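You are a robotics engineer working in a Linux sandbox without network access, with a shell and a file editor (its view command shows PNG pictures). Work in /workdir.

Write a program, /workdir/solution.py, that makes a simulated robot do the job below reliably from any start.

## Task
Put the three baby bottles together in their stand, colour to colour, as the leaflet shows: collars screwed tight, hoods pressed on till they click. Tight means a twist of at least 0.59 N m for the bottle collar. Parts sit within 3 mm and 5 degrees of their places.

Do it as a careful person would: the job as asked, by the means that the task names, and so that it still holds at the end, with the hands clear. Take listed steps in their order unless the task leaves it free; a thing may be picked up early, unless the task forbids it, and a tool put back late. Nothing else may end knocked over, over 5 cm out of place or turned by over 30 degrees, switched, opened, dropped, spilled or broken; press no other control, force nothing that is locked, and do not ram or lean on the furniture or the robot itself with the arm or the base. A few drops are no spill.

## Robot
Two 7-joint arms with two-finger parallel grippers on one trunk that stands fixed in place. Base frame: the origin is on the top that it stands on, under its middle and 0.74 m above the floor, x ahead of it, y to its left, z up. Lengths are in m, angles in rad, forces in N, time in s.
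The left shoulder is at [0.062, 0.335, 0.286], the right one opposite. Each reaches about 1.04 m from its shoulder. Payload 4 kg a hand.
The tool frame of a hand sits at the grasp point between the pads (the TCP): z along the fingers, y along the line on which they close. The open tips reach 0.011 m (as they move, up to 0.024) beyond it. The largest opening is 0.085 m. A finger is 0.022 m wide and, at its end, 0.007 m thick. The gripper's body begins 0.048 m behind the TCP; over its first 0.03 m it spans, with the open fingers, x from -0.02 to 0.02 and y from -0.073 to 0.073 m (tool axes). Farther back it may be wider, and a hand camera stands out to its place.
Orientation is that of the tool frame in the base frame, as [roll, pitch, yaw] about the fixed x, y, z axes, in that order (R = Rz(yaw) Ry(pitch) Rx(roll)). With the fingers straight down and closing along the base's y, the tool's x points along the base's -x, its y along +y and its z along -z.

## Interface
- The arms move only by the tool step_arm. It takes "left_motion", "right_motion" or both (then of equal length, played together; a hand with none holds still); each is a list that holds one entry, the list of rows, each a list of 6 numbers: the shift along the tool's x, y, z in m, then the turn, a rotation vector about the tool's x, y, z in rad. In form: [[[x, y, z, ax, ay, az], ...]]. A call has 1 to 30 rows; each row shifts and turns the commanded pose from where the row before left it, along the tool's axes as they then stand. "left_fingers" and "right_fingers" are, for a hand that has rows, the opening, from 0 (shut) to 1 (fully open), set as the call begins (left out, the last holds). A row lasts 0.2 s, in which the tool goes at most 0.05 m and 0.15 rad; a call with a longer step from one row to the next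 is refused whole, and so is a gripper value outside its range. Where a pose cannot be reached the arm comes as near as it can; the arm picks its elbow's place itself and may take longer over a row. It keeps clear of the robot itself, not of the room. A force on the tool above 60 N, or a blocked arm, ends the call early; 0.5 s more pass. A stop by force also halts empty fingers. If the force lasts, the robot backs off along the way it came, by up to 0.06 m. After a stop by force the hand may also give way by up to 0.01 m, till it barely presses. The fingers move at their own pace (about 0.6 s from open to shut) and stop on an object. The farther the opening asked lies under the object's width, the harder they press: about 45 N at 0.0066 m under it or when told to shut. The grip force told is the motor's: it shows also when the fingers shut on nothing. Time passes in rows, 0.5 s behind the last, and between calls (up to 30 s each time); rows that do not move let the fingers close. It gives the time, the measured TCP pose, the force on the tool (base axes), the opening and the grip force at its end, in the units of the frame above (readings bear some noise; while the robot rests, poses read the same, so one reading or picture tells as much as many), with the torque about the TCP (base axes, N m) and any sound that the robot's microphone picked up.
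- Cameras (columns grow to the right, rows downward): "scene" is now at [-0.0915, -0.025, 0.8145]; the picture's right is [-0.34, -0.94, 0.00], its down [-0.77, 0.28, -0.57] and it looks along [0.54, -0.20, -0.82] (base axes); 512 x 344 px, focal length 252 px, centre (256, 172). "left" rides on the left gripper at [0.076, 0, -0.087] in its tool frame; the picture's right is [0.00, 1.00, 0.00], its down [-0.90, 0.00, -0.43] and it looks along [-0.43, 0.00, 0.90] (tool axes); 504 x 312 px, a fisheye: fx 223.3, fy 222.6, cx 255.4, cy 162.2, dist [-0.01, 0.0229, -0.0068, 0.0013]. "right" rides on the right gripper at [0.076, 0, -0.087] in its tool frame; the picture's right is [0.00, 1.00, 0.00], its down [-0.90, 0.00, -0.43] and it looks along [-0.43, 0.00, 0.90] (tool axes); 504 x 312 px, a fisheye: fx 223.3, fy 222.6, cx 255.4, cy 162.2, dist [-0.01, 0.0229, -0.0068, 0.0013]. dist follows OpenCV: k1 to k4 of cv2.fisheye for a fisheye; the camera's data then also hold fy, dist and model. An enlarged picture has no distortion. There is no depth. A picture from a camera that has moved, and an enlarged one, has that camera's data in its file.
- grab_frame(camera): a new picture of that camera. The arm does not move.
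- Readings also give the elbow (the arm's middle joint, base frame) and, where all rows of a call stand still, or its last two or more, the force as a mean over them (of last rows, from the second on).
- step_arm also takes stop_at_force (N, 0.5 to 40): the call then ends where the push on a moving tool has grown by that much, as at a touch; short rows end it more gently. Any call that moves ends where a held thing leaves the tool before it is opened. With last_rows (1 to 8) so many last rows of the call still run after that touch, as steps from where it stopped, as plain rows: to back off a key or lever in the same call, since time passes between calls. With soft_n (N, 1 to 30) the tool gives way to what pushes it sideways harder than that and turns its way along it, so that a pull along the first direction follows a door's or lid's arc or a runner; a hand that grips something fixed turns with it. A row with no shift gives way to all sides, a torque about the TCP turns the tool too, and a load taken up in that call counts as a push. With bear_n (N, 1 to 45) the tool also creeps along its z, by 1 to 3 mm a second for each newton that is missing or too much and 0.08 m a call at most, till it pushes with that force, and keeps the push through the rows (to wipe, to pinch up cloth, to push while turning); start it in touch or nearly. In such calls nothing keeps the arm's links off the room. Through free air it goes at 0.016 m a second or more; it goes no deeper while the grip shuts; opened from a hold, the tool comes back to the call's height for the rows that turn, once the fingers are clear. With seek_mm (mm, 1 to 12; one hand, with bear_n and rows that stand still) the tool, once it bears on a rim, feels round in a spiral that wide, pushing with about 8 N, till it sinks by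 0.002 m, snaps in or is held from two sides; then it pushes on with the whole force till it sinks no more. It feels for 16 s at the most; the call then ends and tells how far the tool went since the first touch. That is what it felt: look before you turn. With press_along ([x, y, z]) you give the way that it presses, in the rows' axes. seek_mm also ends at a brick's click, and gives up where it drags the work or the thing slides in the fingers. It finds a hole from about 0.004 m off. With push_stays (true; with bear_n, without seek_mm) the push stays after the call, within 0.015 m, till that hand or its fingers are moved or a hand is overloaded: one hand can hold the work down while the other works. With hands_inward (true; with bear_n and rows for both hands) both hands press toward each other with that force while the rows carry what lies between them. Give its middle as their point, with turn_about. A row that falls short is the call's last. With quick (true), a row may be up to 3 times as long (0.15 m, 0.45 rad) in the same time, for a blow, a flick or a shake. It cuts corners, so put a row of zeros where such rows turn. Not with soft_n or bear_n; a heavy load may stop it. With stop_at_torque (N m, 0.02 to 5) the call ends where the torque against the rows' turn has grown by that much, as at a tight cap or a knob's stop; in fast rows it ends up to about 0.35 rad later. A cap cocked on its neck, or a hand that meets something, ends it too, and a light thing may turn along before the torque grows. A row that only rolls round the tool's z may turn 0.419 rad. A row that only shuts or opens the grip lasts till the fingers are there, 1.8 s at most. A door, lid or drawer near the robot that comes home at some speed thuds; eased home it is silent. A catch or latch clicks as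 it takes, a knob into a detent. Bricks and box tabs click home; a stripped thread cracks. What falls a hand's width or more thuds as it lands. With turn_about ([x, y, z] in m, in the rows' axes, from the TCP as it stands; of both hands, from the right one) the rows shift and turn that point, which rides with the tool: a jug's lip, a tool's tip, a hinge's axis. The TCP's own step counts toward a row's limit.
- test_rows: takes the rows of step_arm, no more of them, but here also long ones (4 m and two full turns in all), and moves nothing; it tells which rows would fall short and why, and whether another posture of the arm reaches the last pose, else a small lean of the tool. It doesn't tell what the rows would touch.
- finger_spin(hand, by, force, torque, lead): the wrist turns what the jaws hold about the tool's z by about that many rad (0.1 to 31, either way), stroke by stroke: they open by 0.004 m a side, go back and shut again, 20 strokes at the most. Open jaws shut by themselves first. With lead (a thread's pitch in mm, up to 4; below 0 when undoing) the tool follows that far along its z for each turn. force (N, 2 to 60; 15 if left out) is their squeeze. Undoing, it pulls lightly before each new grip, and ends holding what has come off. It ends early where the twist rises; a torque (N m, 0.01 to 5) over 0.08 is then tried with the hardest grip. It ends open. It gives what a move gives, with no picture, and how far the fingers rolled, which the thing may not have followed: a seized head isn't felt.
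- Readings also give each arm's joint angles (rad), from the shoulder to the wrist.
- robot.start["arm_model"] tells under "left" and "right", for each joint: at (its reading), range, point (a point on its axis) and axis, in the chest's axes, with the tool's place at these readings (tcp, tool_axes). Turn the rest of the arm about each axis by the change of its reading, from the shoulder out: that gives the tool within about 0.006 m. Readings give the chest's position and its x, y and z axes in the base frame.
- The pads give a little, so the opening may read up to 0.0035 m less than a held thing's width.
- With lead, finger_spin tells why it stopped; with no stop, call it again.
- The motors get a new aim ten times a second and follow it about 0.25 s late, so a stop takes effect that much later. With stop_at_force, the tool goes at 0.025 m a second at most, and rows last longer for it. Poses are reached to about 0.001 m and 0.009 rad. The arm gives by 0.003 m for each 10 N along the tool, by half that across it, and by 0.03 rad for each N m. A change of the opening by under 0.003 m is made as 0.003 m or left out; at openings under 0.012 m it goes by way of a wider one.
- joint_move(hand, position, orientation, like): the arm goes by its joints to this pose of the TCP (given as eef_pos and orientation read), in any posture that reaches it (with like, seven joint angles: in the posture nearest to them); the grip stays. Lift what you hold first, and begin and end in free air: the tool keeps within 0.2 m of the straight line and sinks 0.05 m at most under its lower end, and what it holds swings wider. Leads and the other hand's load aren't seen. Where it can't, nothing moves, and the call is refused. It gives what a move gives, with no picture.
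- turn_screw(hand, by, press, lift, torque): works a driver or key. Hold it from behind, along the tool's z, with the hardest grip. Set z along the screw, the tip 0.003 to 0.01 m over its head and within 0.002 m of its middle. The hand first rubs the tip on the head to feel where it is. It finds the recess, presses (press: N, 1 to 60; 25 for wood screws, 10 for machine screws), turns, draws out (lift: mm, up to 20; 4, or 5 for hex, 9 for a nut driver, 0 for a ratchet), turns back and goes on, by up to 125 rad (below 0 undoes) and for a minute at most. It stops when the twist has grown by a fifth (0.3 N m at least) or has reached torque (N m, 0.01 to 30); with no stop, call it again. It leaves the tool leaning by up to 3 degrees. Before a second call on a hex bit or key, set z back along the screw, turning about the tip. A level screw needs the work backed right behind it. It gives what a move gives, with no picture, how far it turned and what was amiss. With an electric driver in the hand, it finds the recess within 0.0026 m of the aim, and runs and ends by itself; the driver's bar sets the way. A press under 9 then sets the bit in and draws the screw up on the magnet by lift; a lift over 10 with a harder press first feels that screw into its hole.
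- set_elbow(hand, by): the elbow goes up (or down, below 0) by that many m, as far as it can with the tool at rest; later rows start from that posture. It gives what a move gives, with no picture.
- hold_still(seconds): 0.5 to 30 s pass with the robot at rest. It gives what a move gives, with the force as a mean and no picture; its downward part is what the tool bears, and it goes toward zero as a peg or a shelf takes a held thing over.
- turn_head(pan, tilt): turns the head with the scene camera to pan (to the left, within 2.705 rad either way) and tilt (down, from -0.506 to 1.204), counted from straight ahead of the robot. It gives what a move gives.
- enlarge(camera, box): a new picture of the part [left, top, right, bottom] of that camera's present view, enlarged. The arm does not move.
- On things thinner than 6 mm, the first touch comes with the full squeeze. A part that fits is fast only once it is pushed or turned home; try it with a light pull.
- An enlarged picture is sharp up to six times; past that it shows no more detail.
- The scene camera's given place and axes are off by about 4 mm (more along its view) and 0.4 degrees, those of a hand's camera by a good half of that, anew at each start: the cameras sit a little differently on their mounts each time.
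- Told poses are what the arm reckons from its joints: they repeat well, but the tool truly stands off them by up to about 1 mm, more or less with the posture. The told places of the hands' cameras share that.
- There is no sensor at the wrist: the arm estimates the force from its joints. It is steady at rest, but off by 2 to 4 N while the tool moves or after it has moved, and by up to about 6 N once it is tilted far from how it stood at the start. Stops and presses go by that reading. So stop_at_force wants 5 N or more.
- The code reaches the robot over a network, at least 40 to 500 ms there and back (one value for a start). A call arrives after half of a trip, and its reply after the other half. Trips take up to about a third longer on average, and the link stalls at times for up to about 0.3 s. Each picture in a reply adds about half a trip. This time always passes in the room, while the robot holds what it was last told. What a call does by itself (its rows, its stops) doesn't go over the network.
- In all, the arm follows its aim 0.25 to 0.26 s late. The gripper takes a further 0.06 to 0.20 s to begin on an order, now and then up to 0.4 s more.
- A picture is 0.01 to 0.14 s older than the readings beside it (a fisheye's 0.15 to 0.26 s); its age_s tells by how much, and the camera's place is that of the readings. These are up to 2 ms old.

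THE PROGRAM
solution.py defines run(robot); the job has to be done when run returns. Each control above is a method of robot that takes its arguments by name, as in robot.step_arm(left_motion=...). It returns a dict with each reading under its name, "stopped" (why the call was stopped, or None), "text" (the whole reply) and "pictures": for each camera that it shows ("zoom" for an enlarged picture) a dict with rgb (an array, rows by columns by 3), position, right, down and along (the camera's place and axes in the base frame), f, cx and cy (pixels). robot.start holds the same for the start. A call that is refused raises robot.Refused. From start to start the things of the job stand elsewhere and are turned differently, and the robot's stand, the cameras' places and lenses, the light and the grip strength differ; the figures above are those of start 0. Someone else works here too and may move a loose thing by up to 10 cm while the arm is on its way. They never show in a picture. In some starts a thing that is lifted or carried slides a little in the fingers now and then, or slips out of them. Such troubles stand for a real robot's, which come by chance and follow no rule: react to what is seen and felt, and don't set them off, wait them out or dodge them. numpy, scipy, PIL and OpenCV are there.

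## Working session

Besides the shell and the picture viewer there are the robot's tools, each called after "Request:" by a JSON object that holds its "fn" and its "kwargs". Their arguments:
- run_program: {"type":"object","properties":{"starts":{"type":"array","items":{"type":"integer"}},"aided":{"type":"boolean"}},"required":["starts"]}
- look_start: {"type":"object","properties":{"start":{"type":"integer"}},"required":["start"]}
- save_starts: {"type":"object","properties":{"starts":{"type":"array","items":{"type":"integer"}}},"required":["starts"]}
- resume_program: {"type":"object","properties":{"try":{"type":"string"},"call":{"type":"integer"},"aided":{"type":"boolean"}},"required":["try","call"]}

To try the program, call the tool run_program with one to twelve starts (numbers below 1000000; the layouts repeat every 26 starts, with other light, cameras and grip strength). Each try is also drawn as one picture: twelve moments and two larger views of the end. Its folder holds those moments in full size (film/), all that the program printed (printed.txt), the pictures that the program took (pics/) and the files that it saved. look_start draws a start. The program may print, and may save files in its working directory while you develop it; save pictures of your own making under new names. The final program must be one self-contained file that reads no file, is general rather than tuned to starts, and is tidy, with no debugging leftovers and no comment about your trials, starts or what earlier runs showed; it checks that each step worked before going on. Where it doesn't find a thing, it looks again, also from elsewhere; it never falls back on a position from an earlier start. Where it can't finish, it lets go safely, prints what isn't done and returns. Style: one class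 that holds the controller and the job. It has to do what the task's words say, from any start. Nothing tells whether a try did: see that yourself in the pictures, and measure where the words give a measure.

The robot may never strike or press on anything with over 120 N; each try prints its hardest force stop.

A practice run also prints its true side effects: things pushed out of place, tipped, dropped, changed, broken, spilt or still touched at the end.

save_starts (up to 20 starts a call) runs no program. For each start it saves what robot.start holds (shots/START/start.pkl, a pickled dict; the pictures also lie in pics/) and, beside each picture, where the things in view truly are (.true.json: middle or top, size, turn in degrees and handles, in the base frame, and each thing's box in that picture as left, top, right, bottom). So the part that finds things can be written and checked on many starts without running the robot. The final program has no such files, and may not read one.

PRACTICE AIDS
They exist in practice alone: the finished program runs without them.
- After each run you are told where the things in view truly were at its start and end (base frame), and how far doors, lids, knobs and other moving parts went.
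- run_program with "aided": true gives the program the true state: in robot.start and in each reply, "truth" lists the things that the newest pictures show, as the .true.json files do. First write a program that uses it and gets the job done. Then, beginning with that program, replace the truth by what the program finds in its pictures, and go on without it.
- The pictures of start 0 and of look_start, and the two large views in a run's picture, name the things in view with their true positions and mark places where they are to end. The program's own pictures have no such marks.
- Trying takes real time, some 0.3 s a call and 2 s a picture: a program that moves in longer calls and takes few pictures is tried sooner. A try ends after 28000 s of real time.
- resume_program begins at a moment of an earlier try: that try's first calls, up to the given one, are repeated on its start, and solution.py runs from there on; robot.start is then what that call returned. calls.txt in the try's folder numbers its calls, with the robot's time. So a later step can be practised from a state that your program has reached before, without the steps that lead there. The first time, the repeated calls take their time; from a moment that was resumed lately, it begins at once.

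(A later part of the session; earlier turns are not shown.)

View /workdir/pics/map.png

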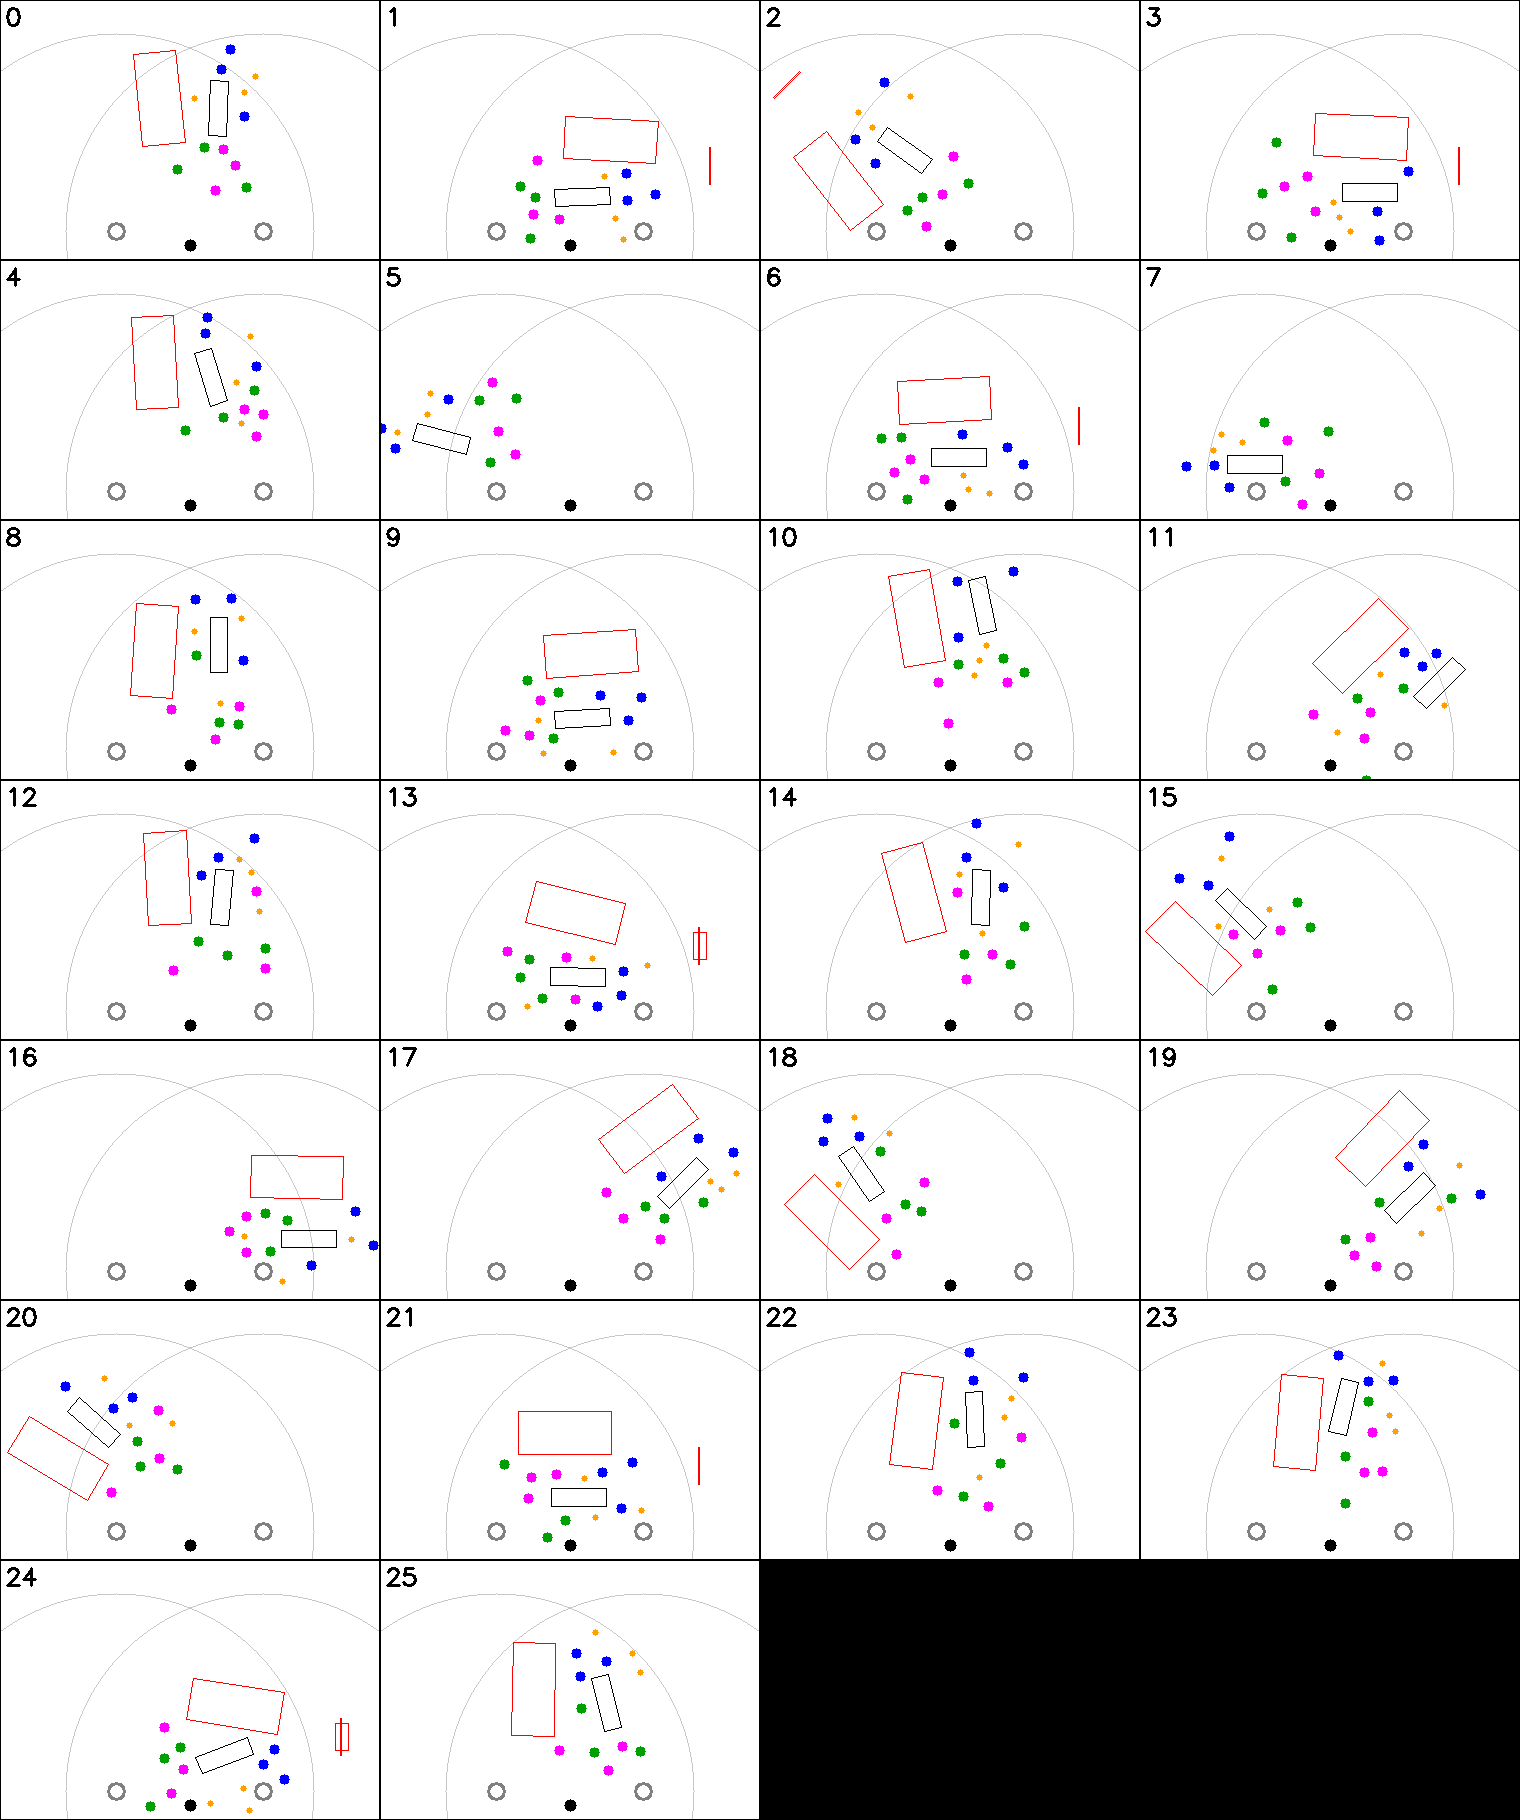

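View /workdir/pics/sheet1.png

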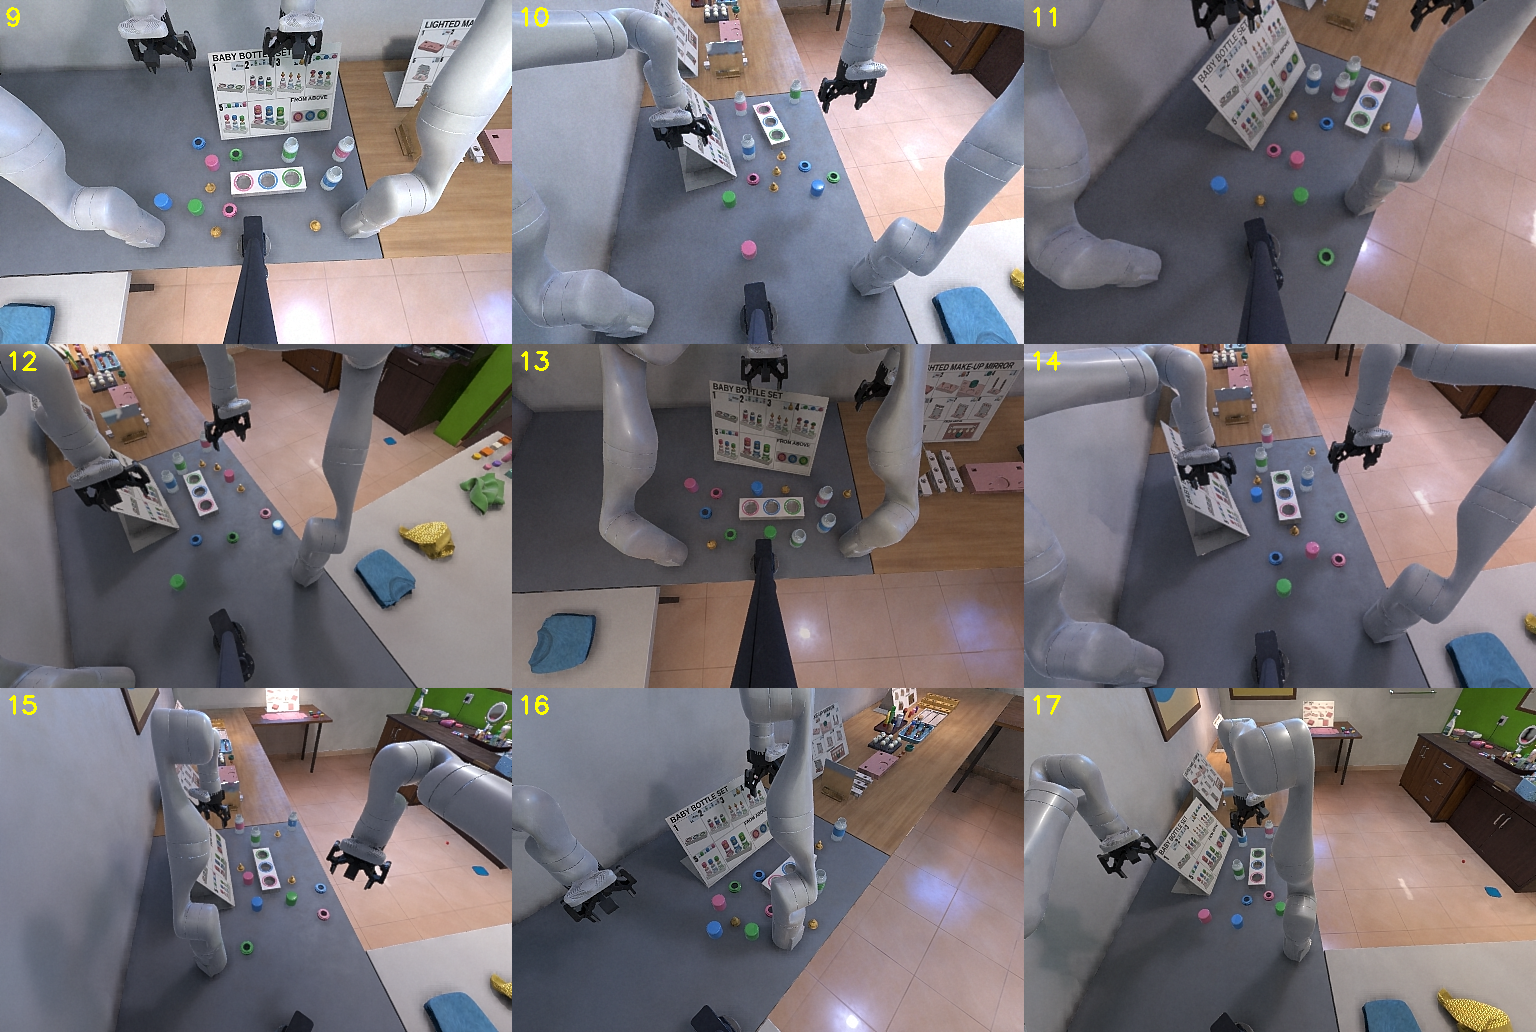

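```bash
cd /workdir; cat > solution.py <<'E'
import numpy as np, os, sys, time
def run(robot):
    print(os.getcwd(), sys.version, [m for m in dir(robot) if not m.startswith('_')])
    print(robot.start.keys())
    r=robot.enlarge(camera='scene', box=[160,25,310,140])
    print(r['text']); print({k:(v if k!='rgb' else v.shape) for k,v in r['pictures']['zoom'].items()})
    r=robot.enlarge(camera='scene', box=[165,40,240,95])
    r=robot.enlarge(camera='scene', box=[230,40,305,95])
    r=robot.enlarge(camera='scene', box=[175,85,250,135])
    r=robot.enlarge(camera='scene', box=[230,85,305,135])
    r=robot.enlarge(camera='scene', box=[215,120,365,230])
    r=robot.enlarge(camera='scene', box=[135,130,285,240])
    print(r.keys())
E
```

```text
(no output)
```

Request:
{"fn": "run_program", "kwargs": {"starts": [6], "aided": true}}

```text
start 6: the program ran to its end; ended at 2 s after 7 calls; force stops 0; side effects: none; picture: runs/003_start6/film.png
truly, at the start (base frame, m): bottle stand middle [0.215, -0.04, 0.017], turned -90.0 degrees; baby bottle middle [0.186, -0.333, 0.055], turned 175.0 degrees; bottle teat middle [0.136, -0.061, 0.021], turned -21.0 degrees; baby bottle middle [0.32, -0.055, 0.055], turned -161.0 degrees; bottle teat middle [0.072, -0.082, 0.021], turned 30.0 degrees; baby bottle middle [0.263, -0.262, 0.055], turned -65.0 degrees; bottle teat middle [0.052, -0.179, 0.021], turned -15.0 degrees; bottle collar middle [0.023, 0.193, 0.009], turned 179.0 degrees; bottle hood middle [0.206, 0.18, 0.022], turned -75.0 degrees; bottle collar middle [0.308, 0.22, 0.009], turned -21.0 degrees; bottle hood middle [0.148, 0.254, 0.022], turned 156.0 degrees; bottle collar middle [0.301, 0.312, 0.009], turned -74.0 degrees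; bottle hood middle [0.115, 0.118, 0.022], turned -69.0 degrees; bottle leaflet middle [0.475, 0.025, 0.133], turned -87.0 degrees; mirror pane middle [0.36, -0.588, 0.093], turned 0.0 degrees
truly, at the end (base frame, m): bottle stand middle [0.215, -0.04, 0.017], turned -90.0 degrees; baby bottle middle [0.186, -0.333, 0.055], turned 175.0 degrees; bottle teat middle [0.136, -0.061, 0.021], turned -21.0 degrees; baby bottle middle [0.32, -0.055, 0.055], turned -161.0 degrees; bottle teat middle [0.072, -0.082, 0.021], turned 30.0 degrees; baby bottle middle [0.263, -0.262, 0.055], turned -65.0 degrees; bottle teat middle [0.052, -0.179, 0.021], turned -15.0 degrees; bottle collar middle [0.023, 0.193, 0.009], turned 179.0 degrees; bottle hood middle [0.206, 0.18, 0.022], turned -75.0 degrees; bottle collar middle [0.308, 0.22, 0.009], turned -21.0 degrees; bottle hood middle [0.148, 0.254, 0.022], turned 156.0 degrees; bottle collar middle [0.301, 0.312, 0.009], turned -74.0 degrees; bottle hood middle [0.115, 0.118, 0.022], turned -69.0 degrees; bottle leaflet middle [0.475, 0.025, 0.133], turned -87.0 degrees; mirror pane middle [0.36, -0.588, 0.093], turned 0.0 degrees
/workdir/runs/003_start6 3.13.15 (main, Aug  5 2026, 12:25:43) [GCC 15.3.0] ['Refused', 'start']
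dict_keys(['stopped', 'text', 't', 'left_eef_pos', 'left_orientation', 'left_wrist_force', 'left_ft_torque', 'left_gripper_width', 'left_finger_force', 'left_joint angles', 'left_elbow', 'right_eef_pos', 'right_orientation', 'right_wrist_force', 'right_ft_torque', 'right_gripper_width', 'right_finger_force', 'right_joint angles', 'right_elbow', 'chest position', 'chest axes', 'head pan, tilt', 'truth', 'pictures', 'arm_model'])
2.99 times; it has an f, cx and cy of its own
{'position': array([-0.1037, -0.0029,  0.7988]), 'right': array([-0.0506, -0.9987,  0.    ]), 'down': array([-0.9308,  0.0472, -0.3624]), 'along': array([ 0.3619, -0.0183, -0.932 ]), 'f': 710.5, 'cx': 318.8, 'cy': 439.7, 'age_s': 0.05, 'rgb': (344, 512, 3)}
dict_keys(['stopped', 'text', '3.13 times; it has an f, cx and cy of its own', 'truth', 'pictures'])
```

```bash
cd /workdir; ls -R runs/003_start6; cat runs/003_start6/calls.txt; python3 -c "
import cv2,glob,numpy as np
fs=sorted(glob.glob('runs/003_start6/pics/*zoom*.png'));print(fs)
ims=[cv2.imread(f) for f in fs]; print([i.shape for i in ims])
ims=[cv2.resize(i,(768,516),interpolation=cv2.INTER_CUBIC) for i in ims]
cv2.imwrite('pics/a.png',np.vstack([np.hstack(ims[1:3]),np.hstack(ims[3:5]),np.hstack(ims[5:7])]))
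"
```

```text
runs/003_start6:
calls.txt
film
film.png
pics
printed.txt
solution.py

runs/003_start6/film:
00_0s.png
01_0s.png
02_0s.png
03_0s.png
04_0s.png
05_0s.png
06_2s.png
07_2s.png
08_2s.png
09_2s.png
10_2s.png
11_2s.png

runs/003_start6/pics:
000_left.json
000_left.png
000_right.json
000_right.png
000_scene.json
000_scene.png
001_zoom.json
001_zoom.png
002_zoom.json
002_zoom.png
003_zoom.json
003_zoom.png
004_zoom.json
004_zoom.png
005_zoom.json
005_zoom.png
006_zoom.json
006_zoom.png
007_zoom.json
007_zoom.png
1 0.1 s enlarge
2 0.4 s enlarge
3 0.7 s enlarge
4 1.0 s enlarge
5 1.2 s enlarge
6 1.6 s enlarge
7 1.8 s enlarge
['runs/003_start6/pics/001_zoom.png', 'runs/003_start6/pics/002_zoom.png', 'runs/003_start6/pics/003_zoom.png', 'runs/003_start6/pics/004_zoom.png', 'runs/003_start6/pics/005_zoom.png', 'runs/003_start6/pics/006_zoom.png', 'runs/003_start6/pics/007_zoom.png']
[(344, 512, 3), (344, 512, 3), (344, 512, 3), (344, 512, 3), (344, 512, 3), (344, 512, 3), (344, 512, 3)]
```

View /workdir/pics/a.png

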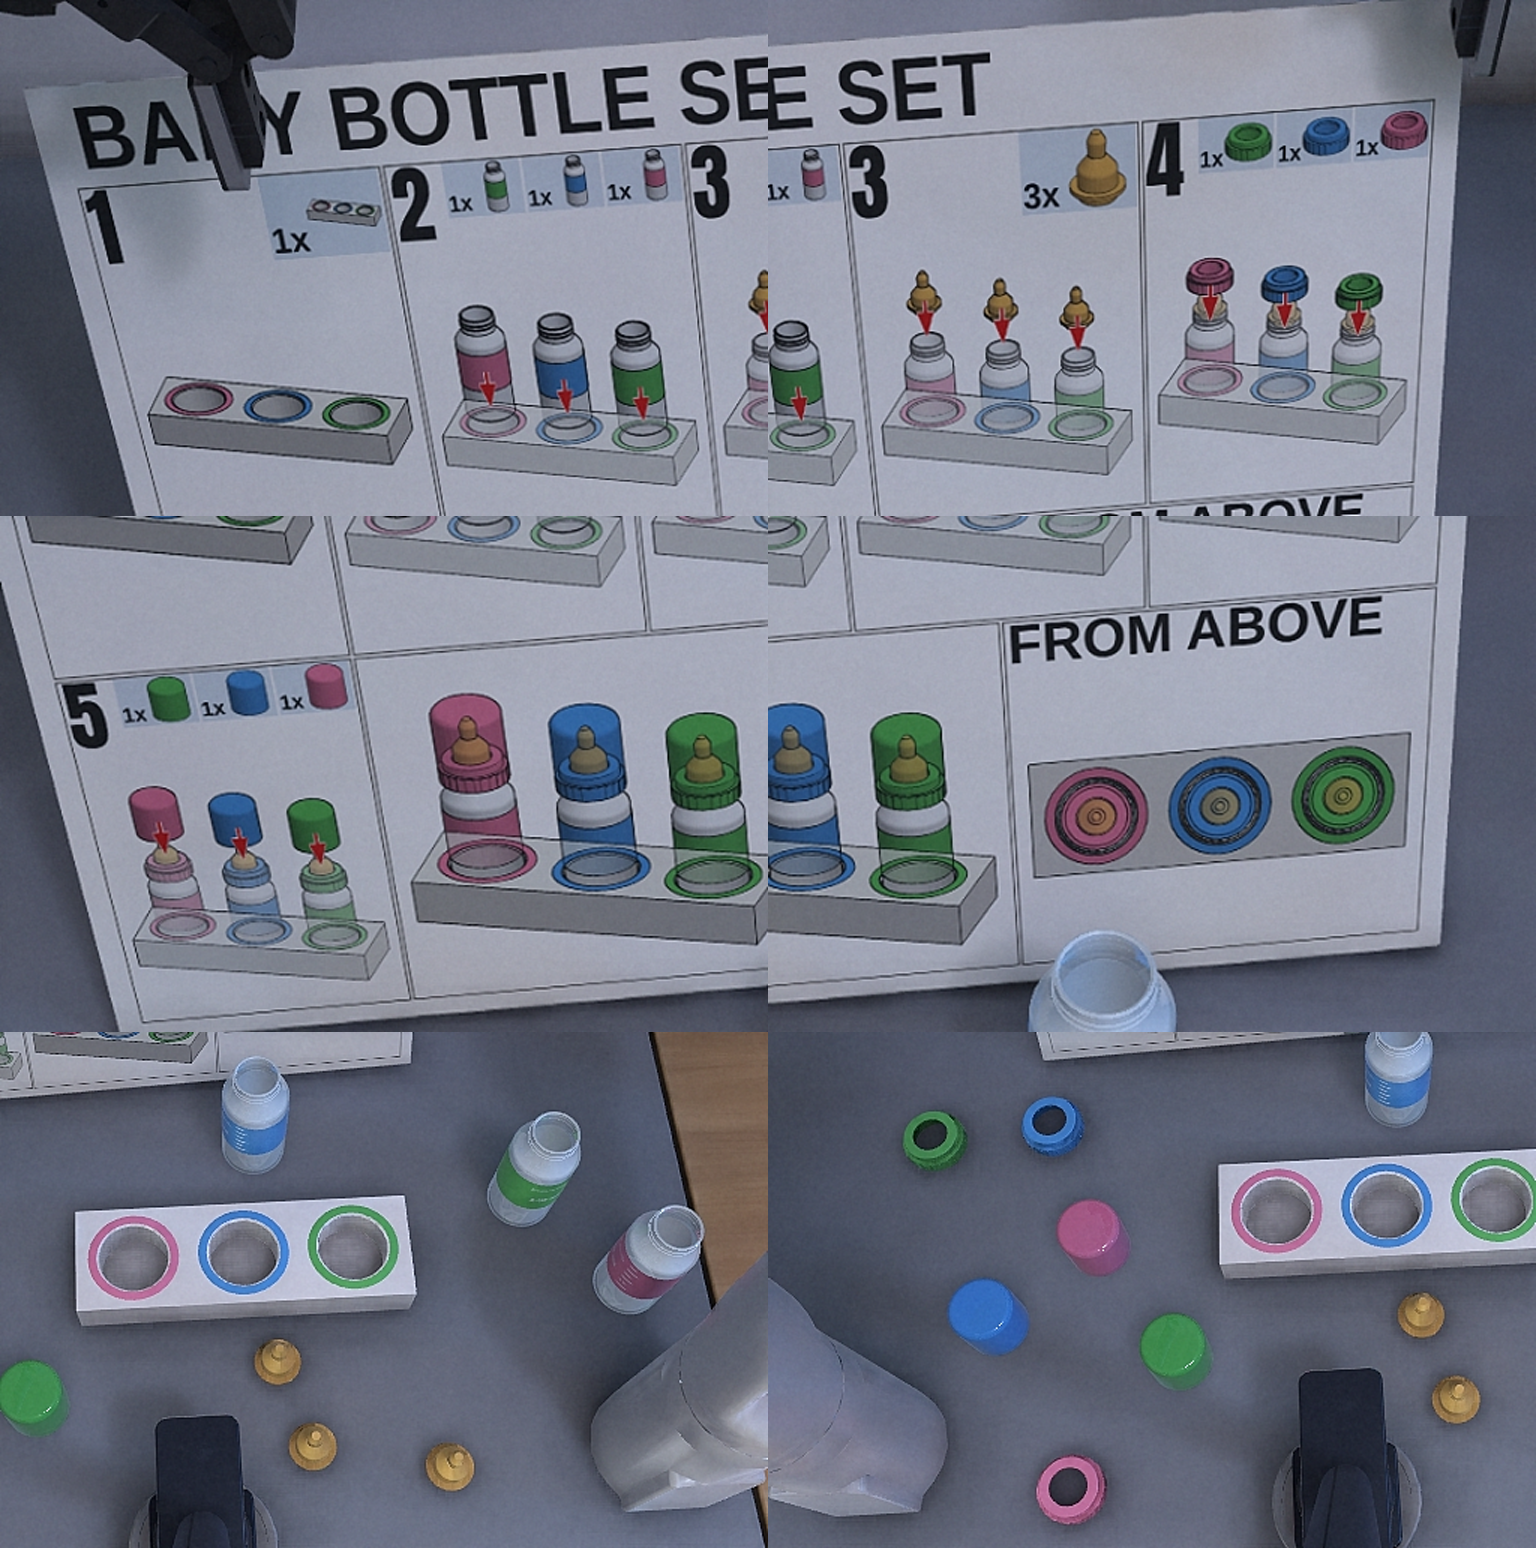

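View /workdir/runs/003_start6/film.png

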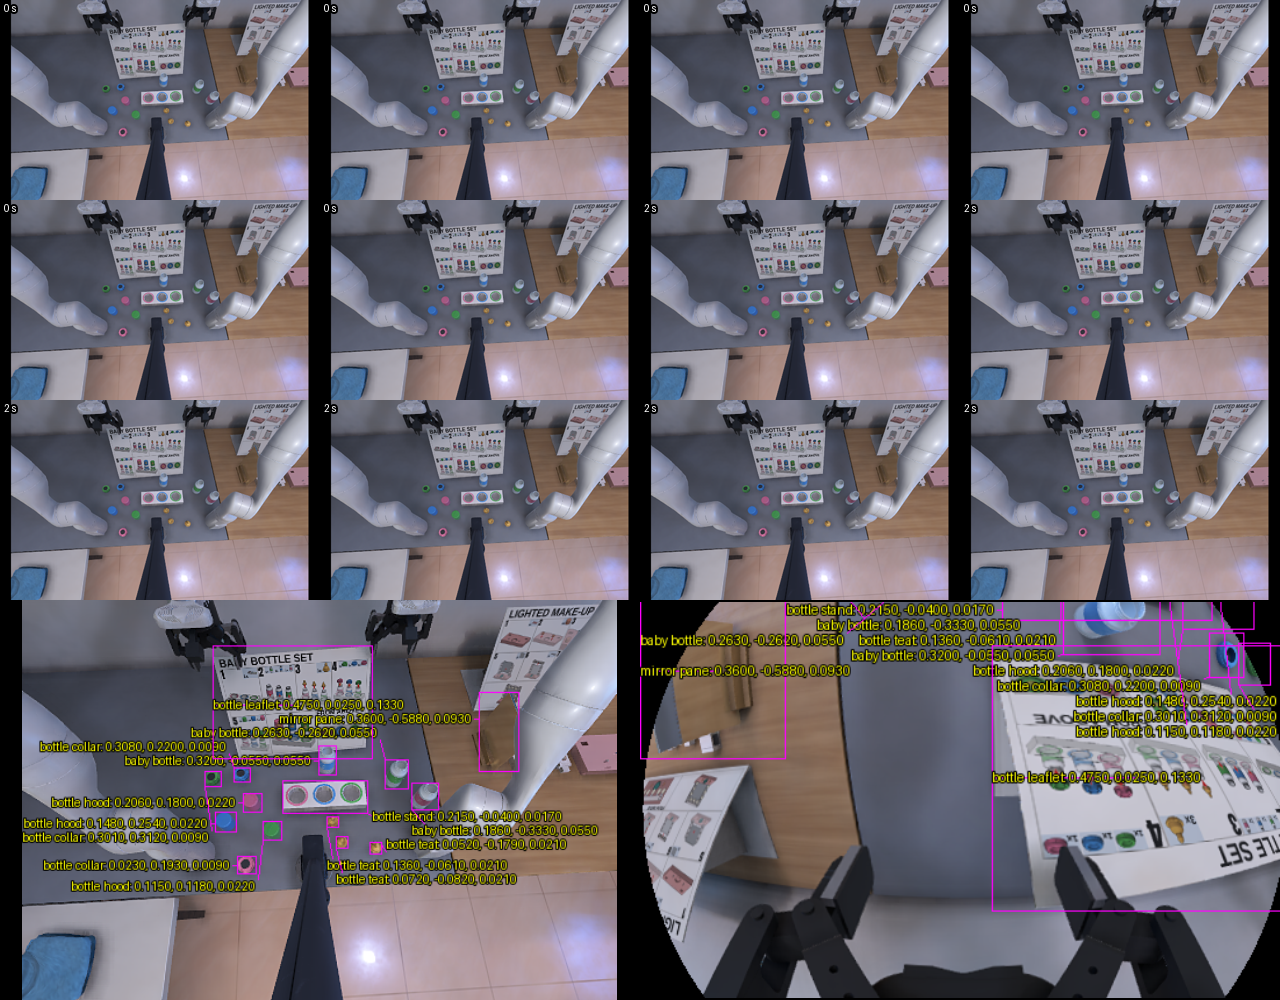

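```bash
cd /workdir; mkdir -p dev; cat > dev/lib.py <<'E'
import numpy as np, time
from scipy.spatial.transform import Rotation as Rot
np.set_printoptions(precision=4, suppress=True, linewidth=160)
def down(yaw=0., tilt=0., head=0.):
    """fingers down; the camera side (tool x) points to azimuth yaw+pi; leaning so fingers point toward azimuth head by tilt"""
    R=Rot.from_euler('z',yaw).as_matrix()@np.diag([-1.,1,-1])
    ax=np.array([np.sin(head),-np.cos(head),0])
    return Rot.from_rotvec(ax*tilt).as_matrix()@R
class D:
    def __init__(s,robot,verbose=True):
        s.r=robot; s.last=dict(robot.start); s.truth=robot.start.get('truth'); s.v=verbose
    def call(s,name,show=False,**k):
        t=time.time()
        o=getattr(s.r,name)(**k)
        s.last.update(o)
        if o.get('truth'): s.truth=o['truth']
        if show: print('>>',name,{a:b for a,b in k.items() if 'motion' not in a},'real %.1f'%(time.time()-t),list(o.get('pictures',{})),'\n',o['text'])
        return o
    def pose(s,h):
        return np.array(s.last[h+'_eef_pos']),Rot.from_euler('xyz',s.last[h+'_orientation']).as_matrix()
    def brief(s,h,tag=''):
        L=s.last
        print(tag,h,'t',L['t'],'p',L[h+'_eef_pos'],'o',L[h+'_orientation'],'F',L[h+'_wrist_force'],'T',L[h+'_ft_torque'],'w',L[h+'_gripper_width'],'gf',L[h+'_finger_force'],'stop',L['stopped'], [l for l in L['text'].split('\n') if not l.startswith(('t:','left_','right_','chest','head'))])
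    def rows(s,p0,R0,p,R,step=.04,rstep=.14):
        rv=Rot.from_matrix(R0.T@R).as_rotvec()
        n=max(1,int(np.ceil(max(np.linalg.norm(p-p0)/step,np.linalg.norm(rv)/rstep))))
        out=[];Rc=R0
        for i in range(n):
            out.append([*(Rc.T@(p-p0)/n),*(rv/n)]); Rc=Rc@Rot.from_rotvec(rv/n).as_matrix()
        return [[float(x) for x in r] for r in out]
    def move(s,h,p,R=None,step=.04,f=None,show=False,tag='move',**k):
        p0,R0=s.pose(h); p=np.array(p,float)
        rows=s.rows(p0,R0,p,R0 if R is None else R,step)
        if f is not None: k[h+'_fingers']=float(min(1,f/.085))
        for i in range(0,len(rows),30):
            o=s.call('step_arm',show=show,**{h+'_motion':[rows[i:i+30]]},**k)
            if o['stopped']: break
        if s.v: s.brief(h,tag+' '+str(p))
        return o
    def grip(s,h,w,n=1,**k):
        o=s.call('step_arm',**{h+'_motion':[[[0]*6]*n],h+'_fingers':float(min(1,w/.085))},**k)
        if s.v: s.brief(h,'grip %.4f'%w)
        return o
    def things(s,name):
        T=s.truth['things'] if isinstance(s.truth,dict) else s.truth
        return [t for t in T if name in t['name']]
    def jm(s,h,p,R,like=None):
        k={} if like is None else {'like':[float(x) for x in like]}
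        o=s.call('joint_move',hand=h,position=[float(x) for x in p],orientation=Rot.from_matrix(R).as_euler('xyz').tolist(),**k)
        if s.v: s.brief(h,'jm')
        return o
E
python3 - <<'E'
import json
for t in json.load(open('/workdir/shots/8/pics/000_scene.true.json'))['things']: print(t)
E
cat > solution.py <<'E'
import sys; sys.path.insert(0,'/workdir/dev')
from lib import *
def run(robot):
    d=D(robot); print(d.truth)
    d.move('right',[.48,-.24,.2],down(0),show=True)
    print(d.truth)
    o=d.call('grab_frame',camera='right',show=True)
    o=d.call('hold_still',seconds=.5,show=True)
    o=d.call('test_rows',right_motion=[[[0,0,.1,0,0,0],[-.5,0,0,0,0,0]]],show=True); print(o.keys())
    # side views
    d.move('right',[.40,-.24,.2],down(0))
    d.move('right',[.39,-.24,.12],down(0,.6,0))
    d.call('enlarge',camera='right',box=[150,30,360,160],show=True)
    d.call('enlarge',camera='right',box=[150,100,360,230],show=True)
    d.move('right',[.40,-.24,.25],down(0))
    o=d.call('turn_head',pan=-.3,tilt=1.1,show=True)
    o=d.call('set_elbow',hand='right',by=-.05,show=True)
    o=d.call('joint_move',hand='right',position=[.4,-.3,.3],orientation=[3.1416,0,2.],show=True)
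E
```

```text
{'name': 'bottle stand', 'centre': [0.544, -0.131, 0.017], 'size': [0.25, 0.08, 0.034], 'yaw': -180.0, 'tilt': 0, 'foot_top_z': [0.0, 0.034], 'box': [175, 133, 217, 184]}
{'name': 'baby bottle', 'centre': [0.754, -0.026, 0.055], 'size': [0.05, 0.05, 0.109], 'yaw': 44.0, 'tilt': 0, 'foot_top_z': [0.0, 0.109], 'box': [144, 118, 162, 142]}
{'name': 'bottle teat', 'centre': [0.28, -0.138, 0.021], 'size': [0.034, 0.034, 0.041], 'yaw': -137.0, 'tilt': 0, 'foot_top_z': [0.0, 0.041], 'box': [221, 201, 230, 210]}
{'name': 'baby bottle', 'centre': [0.757, -0.188, 0.055], 'size': [0.05, 0.05, 0.109], 'yaw': 26.0, 'tilt': 0, 'foot_top_z': [0.0, 0.109], 'box': [179, 104, 194, 128]}
{'name': 'bottle teat', 'centre': [0.664, -0.234, 0.021], 'size': [0.034, 0.034, 0.041], 'yaw': -78.0, 'tilt': 0, 'foot_top_z': [0.0, 0.041], 'box': [202, 126, 210, 135]}
{'name': 'baby bottle', 'centre': [0.473, -0.244, 0.055], 'size': [0.05, 0.05, 0.109], 'yaw': -42.0, 'tilt': 0, 'foot_top_z': [0.0, 0.109], 'box': [218, 140, 233, 164]}
{'name': 'bottle teat', 'centre': [0.608, -0.02, 0.021], 'size': [0.034, 0.034, 0.041], 'yaw': 81.0, 'tilt': 0, 'foot_top_z': [0.0, 0.041], 'box': [162, 154, 170, 163]}
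{'name': 'bottle collar', 'centre': [0.186, -0.22, 0.009], 'size': [0.046, 0.046, 0.017], 'yaw': -47.0, 'tilt': 0, 'foot_top_z': [0.0, 0.017], 'box': [251, 208, 264, 221]}
{'name': 'bottle hood', 'centre': [0.264, -0.225, 0.022], 'size': [0.046, 0.046, 0.044], 'yaw': 168.0, 'tilt': 0, 'foot_top_z': [0.0, 0.044], 'box': [241, 188, 254, 204]}
{'name': 'bottle collar', 'centre': [0.192, -0.135, 0.009], 'size': [0.046, 0.046, 0.017], 'yaw': -129.0, 'tilt': 0, 'foot_top_z': [0.0, 0.017], 'box': [230, 218, 243, 232]}
{'name': 'bottle hood', 'centre': [0.115, -0.115, 0.022], 'size': [0.046, 0.046, 0.044], 'yaw': 9.0, 'tilt': 0, 'foot_top_z': [0.0, 0.044], 'box': [234, 236, 249, 254]}
{'name': 'bottle collar', 'centre': [0.499, -0.031, 0.009], 'size': [0.046, 0.046, 0.017], 'yaw': 115.0, 'tilt': 0, 'foot_top_z': [0.0, 0.017], 'box': [172, 171, 184, 182]}
{'name': 'bottle hood', 'centre': [0.251, 0.086, 0.022], 'size': [0.046, 0.046, 0.044], 'yaw': -86.0, 'tilt': 0, 'foot_top_z': [0.0, 0.044], 'box': [162, 233, 180, 250]}
{'name': 'bottle leaflet', 'centre': [0.517, 0.161, 0.133], 'size': [0.42, 0.193, 0.265], 'yaw': -4.0, 'tilt': 0, 'foot_top_z': [0.0, 0.265], 'box': [66, 132, 169, 256]}
```

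Request:
{"fn": "run_program", "kwargs": {"starts": [8], "aided": true}}

```text
start 8: the program ran to its end; ended at 13 s after 12 calls; force stops 0; side effects: none; picture: runs/004_start8/film.png
truly, at the start (base frame, m): bottle stand middle [0.544, -0.131, 0.017], turned -180.0 degrees; baby bottle middle [0.754, -0.026, 0.055], turned 44.0 degrees; bottle teat middle [0.28, -0.138, 0.021], turned -137.0 degrees; baby bottle middle [0.757, -0.188, 0.055], turned 26.0 degrees; bottle teat middle [0.664, -0.234, 0.021], turned -78.0 degrees; baby bottle middle [0.473, -0.244, 0.055], turned -42.0 degrees; bottle teat middle [0.608, -0.02, 0.021], turned 81.0 degrees; bottle collar middle [0.186, -0.22, 0.009], turned -47.0 degrees; bottle hood middle [0.264, -0.225, 0.022], turned 168.0 degrees; bottle collar middle [0.192, -0.135, 0.009], turned -129.0 degrees; bottle hood middle [0.115, -0.115, 0.022], turned 9.0 degrees; bottle collar middle [0.499, -0.031, 0.009], turned 115.0 degrees; bottle hood middle [0.251, 0.086, 0.022], turned -86.0 degrees; bottle leaflet middle [0.517, 0.161, 0.133], turned -4.0 degrees
truly, at the end (base frame, m): bottle stand middle [0.544, -0.131, 0.017], turned -180.0 degrees; baby bottle middle [0.754, -0.026, 0.055], turned 44.0 degrees; bottle teat middle [0.28, -0.138, 0.021], turned -137.0 degrees; baby bottle middle [0.757, -0.188, 0.055], turned 26.0 degrees; bottle teat middle [0.664, -0.234, 0.021], turned -78.0 degrees; baby bottle middle [0.473, -0.244, 0.055], turned -42.0 degrees; bottle teat middle [0.608, -0.02, 0.021], turned 81.0 degrees; bottle collar middle [0.186, -0.22, 0.009], turned -47.0 degrees; bottle hood middle [0.264, -0.225, 0.022], turned 168.0 degrees; bottle collar middle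 [0.192, -0.135, 0.009], turned -129.0 degrees; bottle hood middle [0.115, -0.115, 0.022], turned 9.0 degrees; bottle collar middle [0.499, -0.031, 0.009], turned 115.0 degrees; bottle hood middle [0.251, 0.086, 0.022], turned -86.0 degrees; bottle leaflet middle [0.517, 0.161, 0.133], turned -4.0 degrees
e tool's z of: [5.934, -1.396]"]
>> turn_head {'pan': -0.3, 'tilt': 1.1} real 0.5 [] 
 t: 9.7
left_eef_pos: [0.3688, 0.074, 0.3282]
left_orientation: [-3.14, 0.0, 3.141]
left_wrist_force: [0.0, 0.0, 0.0]
left_ft_torque: [0.0, 0.0, 0.0]
left_gripper_width: 0.0853
left_finger_force: 0.1
left_joint angles: [0.449, 0.237, -0.309, 1.531, 0.072, 1.384, 2.379]
left_elbow: [0.15, 0.293, 0.6951]
right_eef_pos: [0.3999, -0.2401, 0.2504]
right_orientation: [3.136, 0.002, -3.14]
right_wrist_force: [0.5, -0.9, -0.9]
right_ft_torque: [0.21, 0.1, 0.08]
right_gripper_width: 0.0853
right_finger_force: 0.1
right_joint angles: [-0.719, 0.539, -1.435, 1.843, 0.56, 1.264, 2.264]
right_elbow: [0.2111, -0.477, 0.6501]
chest position: [0.0, 0.0, 0.286]
chest axes: [[1.0, 0.0, 0.0], [0.0, 1.0, 0.0], [0.0, 0.0, 1.0]]
head pan, tilt: [-0.3, 1.1]
>> set_elbow {'hand': 'right', 'by': -0.05} real 0.5 [] 
 t: 11.1
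left_eef_pos: [0.3687, 0.0739, 0.3283]
left_orientation: [-3.14, 0.0, 3.141]
left_wrist_force: [-0.1, 0.0, 0.0]
left_ft_torque: [-0.01, -0.01, -0.01]
left_gripper_width: 0.0853
left_finger_force: 0.0
left_joint angles: [0.45, 0.237, -0.309, 1.531, 0.072, 1.384, 2.379]
left_elbow: [0.15, 0.293, 0.6951]
right_eef_pos: [0.4001, -0.2401, 0.2503]
right_orientation: [3.138, 0.004, 3.142]
right_wrist_force: [2.0, 0.2, 0.2]
right_ft_torque: [0.01, 0.38, 0.09]
right_gripper_width: 0.0853
right_finger_force: 0.2
right_joint angles: [-0.714, 0.738, -1.653, 1.843, 0.747, 1.419, 2.04]
right_elbow: [0.2629, -0.5219, 0.6009]
chest position: [0.0, 0.0, 0.286]
chest axes: [[1.0, 0.0, 0.0], [0.0, 1.0, 0.0], [0.0, 0.0, 1.0]]
head pan, tilt: [-0.3, 1.1]
>> joint_move {'hand': 'right', 'position': [0.4, -0.3, 0.3], 'orientation': [3.1416, 0, 2.0]} real 1.1 [] 
 t: 13.3
left_eef_pos: [0.3687, 0.0739, 0.3281]
left_orientation: [-3.14, 0.0, 3.141]
left_wrist_force: [0.0, -0.1, 0.0]
left_ft_torque: [0.01, -0.01, 0.0]
left_gripper_width: 0.0853
left_finger_force: 0.1
left_joint angles: [0.45, 0.237, -0.309, 1.531, 0.072, 1.384, 2.379]
left_elbow: [0.15, 0.293, 0.6951]
right_eef_pos: [0.3998, -0.3002, 0.3004]
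right_orientation: [3.141, -0.002, 1.998]
right_wrist_force: [-0.2, -0.8, -0.4]
right_ft_torque: [0.2, 0.08, 0.14]
right_gripper_width: 0.0853
right_finger_force: 0.1
right_joint angles: [-0.873, 0.262, -1.18, 1.752, 0.25, 1.295, 1.634]
right_elbow: [0.1189, -0.415, 0.6938]
chest position: [0.0, 0.0, 0.286]
chest axes: [[1.0, 0.0, 0.0], [0.0, 1.0, 0.0], [0.0, 0.0, 1.0]]
head pan, tilt: [-0.3, 1.1]
```

```bash
cd /workdir; grep -v -E '^(left_|chest|head)' runs/004_start8/printed.txt | cut -c1-600 | head -75; ls runs/004_start8/pics; cat runs/004_start8/calls.txt
```

```text
[{'name': 'bottle stand', 'centre': [0.544, -0.131, 0.017], 'size': [0.25, 0.08, 0.034], 'yaw': -180.0, 'tilt': 0, 'foot_top_z': [0.0, 0.034]}, {'name': 'baby bottle', 'centre': [0.754, -0.026, 0.055], 'size': [0.05, 0.05, 0.109], 'yaw': 44.0, 'tilt': 0, 'foot_top_z': [0.0, 0.109]}, {'name': 'bottle teat', 'centre': [0.28, -0.138, 0.021], 'size': [0.034, 0.034, 0.041], 'yaw': -137.0, 'tilt': 0, 'foot_top_z': [0.0, 0.041]}, {'name': 'baby bottle', 'centre': [0.757, -0.188, 0.055], 'size': [0.05, 0.05, 0.109], 'yaw': 26.0, 'tilt': 0, 'foot_top_z': [0.0, 0.109]}, {'name': 'bottle teat', 'centre':
>> step_arm {} real 0.7 [] 
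 t: 1.5
right_eef_pos: [0.4807, -0.2391, 0.2003]
right_orientation: [-3.138, 0.0, -3.138]
right_wrist_force: [1.9, -1.6, 1.1]
right_ft_torque: [0.31, 0.24, 0.16]
right_gripper_width: 0.0853
right_finger_force: 0.0
right_joint angles: [-0.538, 0.796, -1.339, 1.696, 0.805, 1.321, 2.185]
right_elbow: [0.3091, -0.491, 0.5839]
right joints allow a turn about the tool's z of: [6.283, -1.222]
move [ 0.48 -0.24  0.2 ] right t 1.5 p [0.4807, -0.2391, 0.2003] o [-3.138, 0.0, -3.138] F [1.9, -1.6, 1.1] T [0.31, 0.24, 0.16] w 0.0853 gf 0.0 stop None ["right joints allow a turn about the tool's z of: [6.283, -1.222]"]
[{'name': 'bottle stand', 'centre': [0.544, -0.131, 0.017], 'size': [0.25, 0.08, 0.034], 'yaw': -180.0, 'tilt': 0, 'foot_top_z': [0.0, 0.034]}, {'name': 'baby bottle', 'centre': [0.754, -0.026, 0.055], 'size': [0.05, 0.05, 0.109], 'yaw': 44.0, 'tilt': 0, 'foot_top_z': [0.0, 0.109]}, {'name': 'bottle teat', 'centre': [0.28, -0.138, 0.021], 'size': [0.034, 0.034, 0.041], 'yaw': -137.0, 'tilt': 0, 'foot_top_z': [0.0, 0.041]}, {'name': 'baby bottle', 'centre': [0.757, -0.188, 0.055], 'size': [0.05, 0.05, 0.109], 'yaw': 26.0, 'tilt': 0, 'foot_top_z': [0.0, 0.109]}, {'name': 'bottle teat', 'centre':
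>> grab_frame {'camera': 'right'} real 0.8 ['right'] 
 taken
>> hold_still {'seconds': 0.5} real 0.5 [] 
 t: 2.8
right_eef_pos: [0.4797, -0.2398, 0.2002]
right_orientation: [-3.138, 0.0, -3.138]
right_wrist_force: [1.4, -0.5, -0.5]
right_mean force: [1.52, -0.55, -0.43]
right_ft_torque: [0.16, 0.16, 0.16]
right_gripper_width: 0.0853
right_finger_force: 0.1
right_joint angles: [-0.541, 0.796, -1.339, 1.7, 0.805, 1.318, 2.185]
right_elbow: [0.3088, -0.492, 0.5851]
>> test_rows {} real 0.2 [] 
 right hand would fall short: row 2 (row 2: joint 4 at its end (1 is at the shoulder); short by 0.201 m and 0.0 rad; no clear posture reaches the last pose from here)
dict_keys(['stopped', 'text', 'right hand would fall short', 'truth', 'pictures'])
move [ 0.4  -0.24  0.2 ] right t 3.9 p [0.4002, -0.2402, 0.1996] o [3.14, 0.005, 3.136] F [1.7, -1.4, 1.5] T [0.35, 0.27, 0.21] w 0.0853 gf 0.0 stop None ["right joints allow a turn about the tool's z of: [5.934, -1.571]"]
move [ 0.39 -0.24  0.12] right t 5.9 p [0.3917, -0.2395, 0.133] o [3.142, 0.497, -3.14] F [-0.2, -0.3, 0.8] T [0.21, -0.09, 0.14] w 0.0853 gf 0.1 stop None ['right hand out of reach, approached as far as the arm can: row 5 (row 5: joint 4 at its end (1 is at the shoulder); short by 0.013 m and 0.105 rad)', "right joints allow a turn about the tool's z of: [4.014, -1.92]"]
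>> enlarge {'camera': 'right', 'box': [150, 30, 360, 160]} real 0.7 ['zoom'] 
 1.92 times; it has an f, cx and cy of its own
>> enlarge {'camera': 'right', 'box': [150, 100, 360, 230]} real 0.7 ['zoom'] 
 2.14 times; it has an f, cx and cy of its own
move [ 0.4  -0.24  0.25] right t 8.4 p [0.3996, -0.2398, 0.2506] o [3.135, 0.002, -3.14] F [0.8, -1.1, -0.8] T [0.24, 0.16, 0.06] w 0.0853 gf 0.0 stop None ["right joints allow a turn about the tool's z of: [5.934, -1.396]"]
>> turn_head {'pan': -0.3, 'tilt': 1.1} real 0.5 [] 
 t: 9.7
right_eef_pos: [0.3999, -0.2401, 0.2504]
right_orientation: [3.136, 0.002, -3.14]
right_wrist_force: [0.5, -0.9, -0.9]
right_ft_torque: [0.21, 0.1, 0.08]
right_gripper_width: 0.0853
right_finger_force: 0.1
right_joint angles: [-0.719, 0.539, -1.435, 1.843, 0.56, 1.264, 2.264]
right_elbow: [0.2111, -0.477, 0.6501]
>> set_elbow {'hand': 'right', 'by': -0.05} real 0.5 [] 
 t: 11.1
right_eef_pos: [0.4001, -0.2401, 0.2503]
right_orientation: [3.138, 0.004, 3.142]
right_wrist_force: [2.0, 0.2, 0.2]
right_ft_torque: [0.01, 0.38, 0.09]
right_gripper_width: 0.0853
right_finger_force: 0.2
right_joint angles: [-0.714, 0.738, -1.653, 1.843, 0.747, 1.419, 2.04]
right_elbow: [0.2629, -0.5219, 0.6009]
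>> joint_move {'hand': 'right', 'position': [0.4, -0.3, 0.3], 'orientation': [3.1416, 0, 2.0]} real 1.1 [] 
 t: 13.3
right_eef_pos: [0.3998, -0.3002, 0.3004]
right_orientation: [3.141, -0.002, 1.998]
right_wrist_force: [-0.2, -0.8, -0.4]
right_ft_torque: [0.2, 0.08, 0.14]
right_gripper_width: 0.0853
right_finger_force: 0.1
right_joint angles: [-0.873, 0.262, -1.18, 1.752, 0.25, 1.295, 1.634]
right_elbow: [0.1189, -0.415, 0.6938]
000_left.json
000_left.png
000_right.json
000_right.png
000_scene.json
000_scene.png
002_right.json
002_right.png
008_zoom.json
008_zoom.png
009_zoom.json
009_zoom.png
1 1.5 s step_arm
2 1.6 s grab_frame
3 2.8 s hold_still
4 2.9 s test_rows
5 3.9 s step_arm
6 5.9 s step_arm
7 6.0 s enlarge
8 6.2 s enlarge
9 8.4 s step_arm
10 9.7 s turn_head
11 11.1 s set_elbow
12 13.3 s joint_move
```

```bash
cd /workdir; cat > dev/tile.py <<'E'
import cv2,sys,numpy as np,glob
def tile(fs,out='/workdir/pics/a.png',cols=2,w=756,label=True):
    ims=[]
    for f in fs:
        i=cv2.imread(f) if isinstance(f,str) else f
        i=cv2.resize(i,(w,int(i.shape[0]*w/i.shape[1])),interpolation=cv2.INTER_CUBIC if w>i.shape[1] else cv2.INTER_AREA)
        if isinstance(f,str) and label: cv2.putText(i,f.split('/')[-1][:-4],(4,14),0,.45,(0,255,255),1)
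        ims.append(i)
    H=max(i.shape[0] for i in ims)
    ims=[np.pad(i,((0,H-i.shape[0]),(0,0),(0,0))) for i in ims]
    while len(ims)%cols: ims.append(np.zeros_like(ims[0]))
    cv2.imwrite(out,np.vstack([np.hstack(ims[i:i+cols]) for i in range(0,len(ims),cols)]))
if __name__=='__main__':
    tile(sys.argv[3:],cols=int(sys.argv[1]),w=int(sys.argv[2]))
E
python3 dev/tile.py 2 700 runs/004_start8/pics/00[289]*.png; cat runs/004_start8/pics/00[289]*.json
```

```text
{"position": [0.4058, -0.2395, 0.2863], "right": [-0.0053, 1.0, -0.0046], "down": [0.9029, 0.0068, 0.4299], "along": [0.4299, -0.0018, -0.9029], "f": 223.3, "cx": 255.4, "cy": 162.2, "fy": 222.6, "dist": [-0.01, 0.0229, -0.0068, 0.0013], "model": "fisheye", "age_s": 0.23}{"position": [0.2851, -0.2399, 0.1728], "right": [-0.0023, 1.0, -0.0006], "down": [0.5879, 0.0019, 0.8089], "along": [0.8089, 0.0015, -0.5879], "f": 429.6, "cx": 252.9, "cy": 413.2, "age_s": 0.238}{"position": [0.2852, -0.2399, 0.1729], "right": [-0.002, 1.0, -0.0006], "down": [0.588, 0.0017, 0.8089], "along": [0.8089, 0.0013, -0.588], "f": 477.7, "cx": 252.9, "cy": 244.7, "age_s": 0.221}
```

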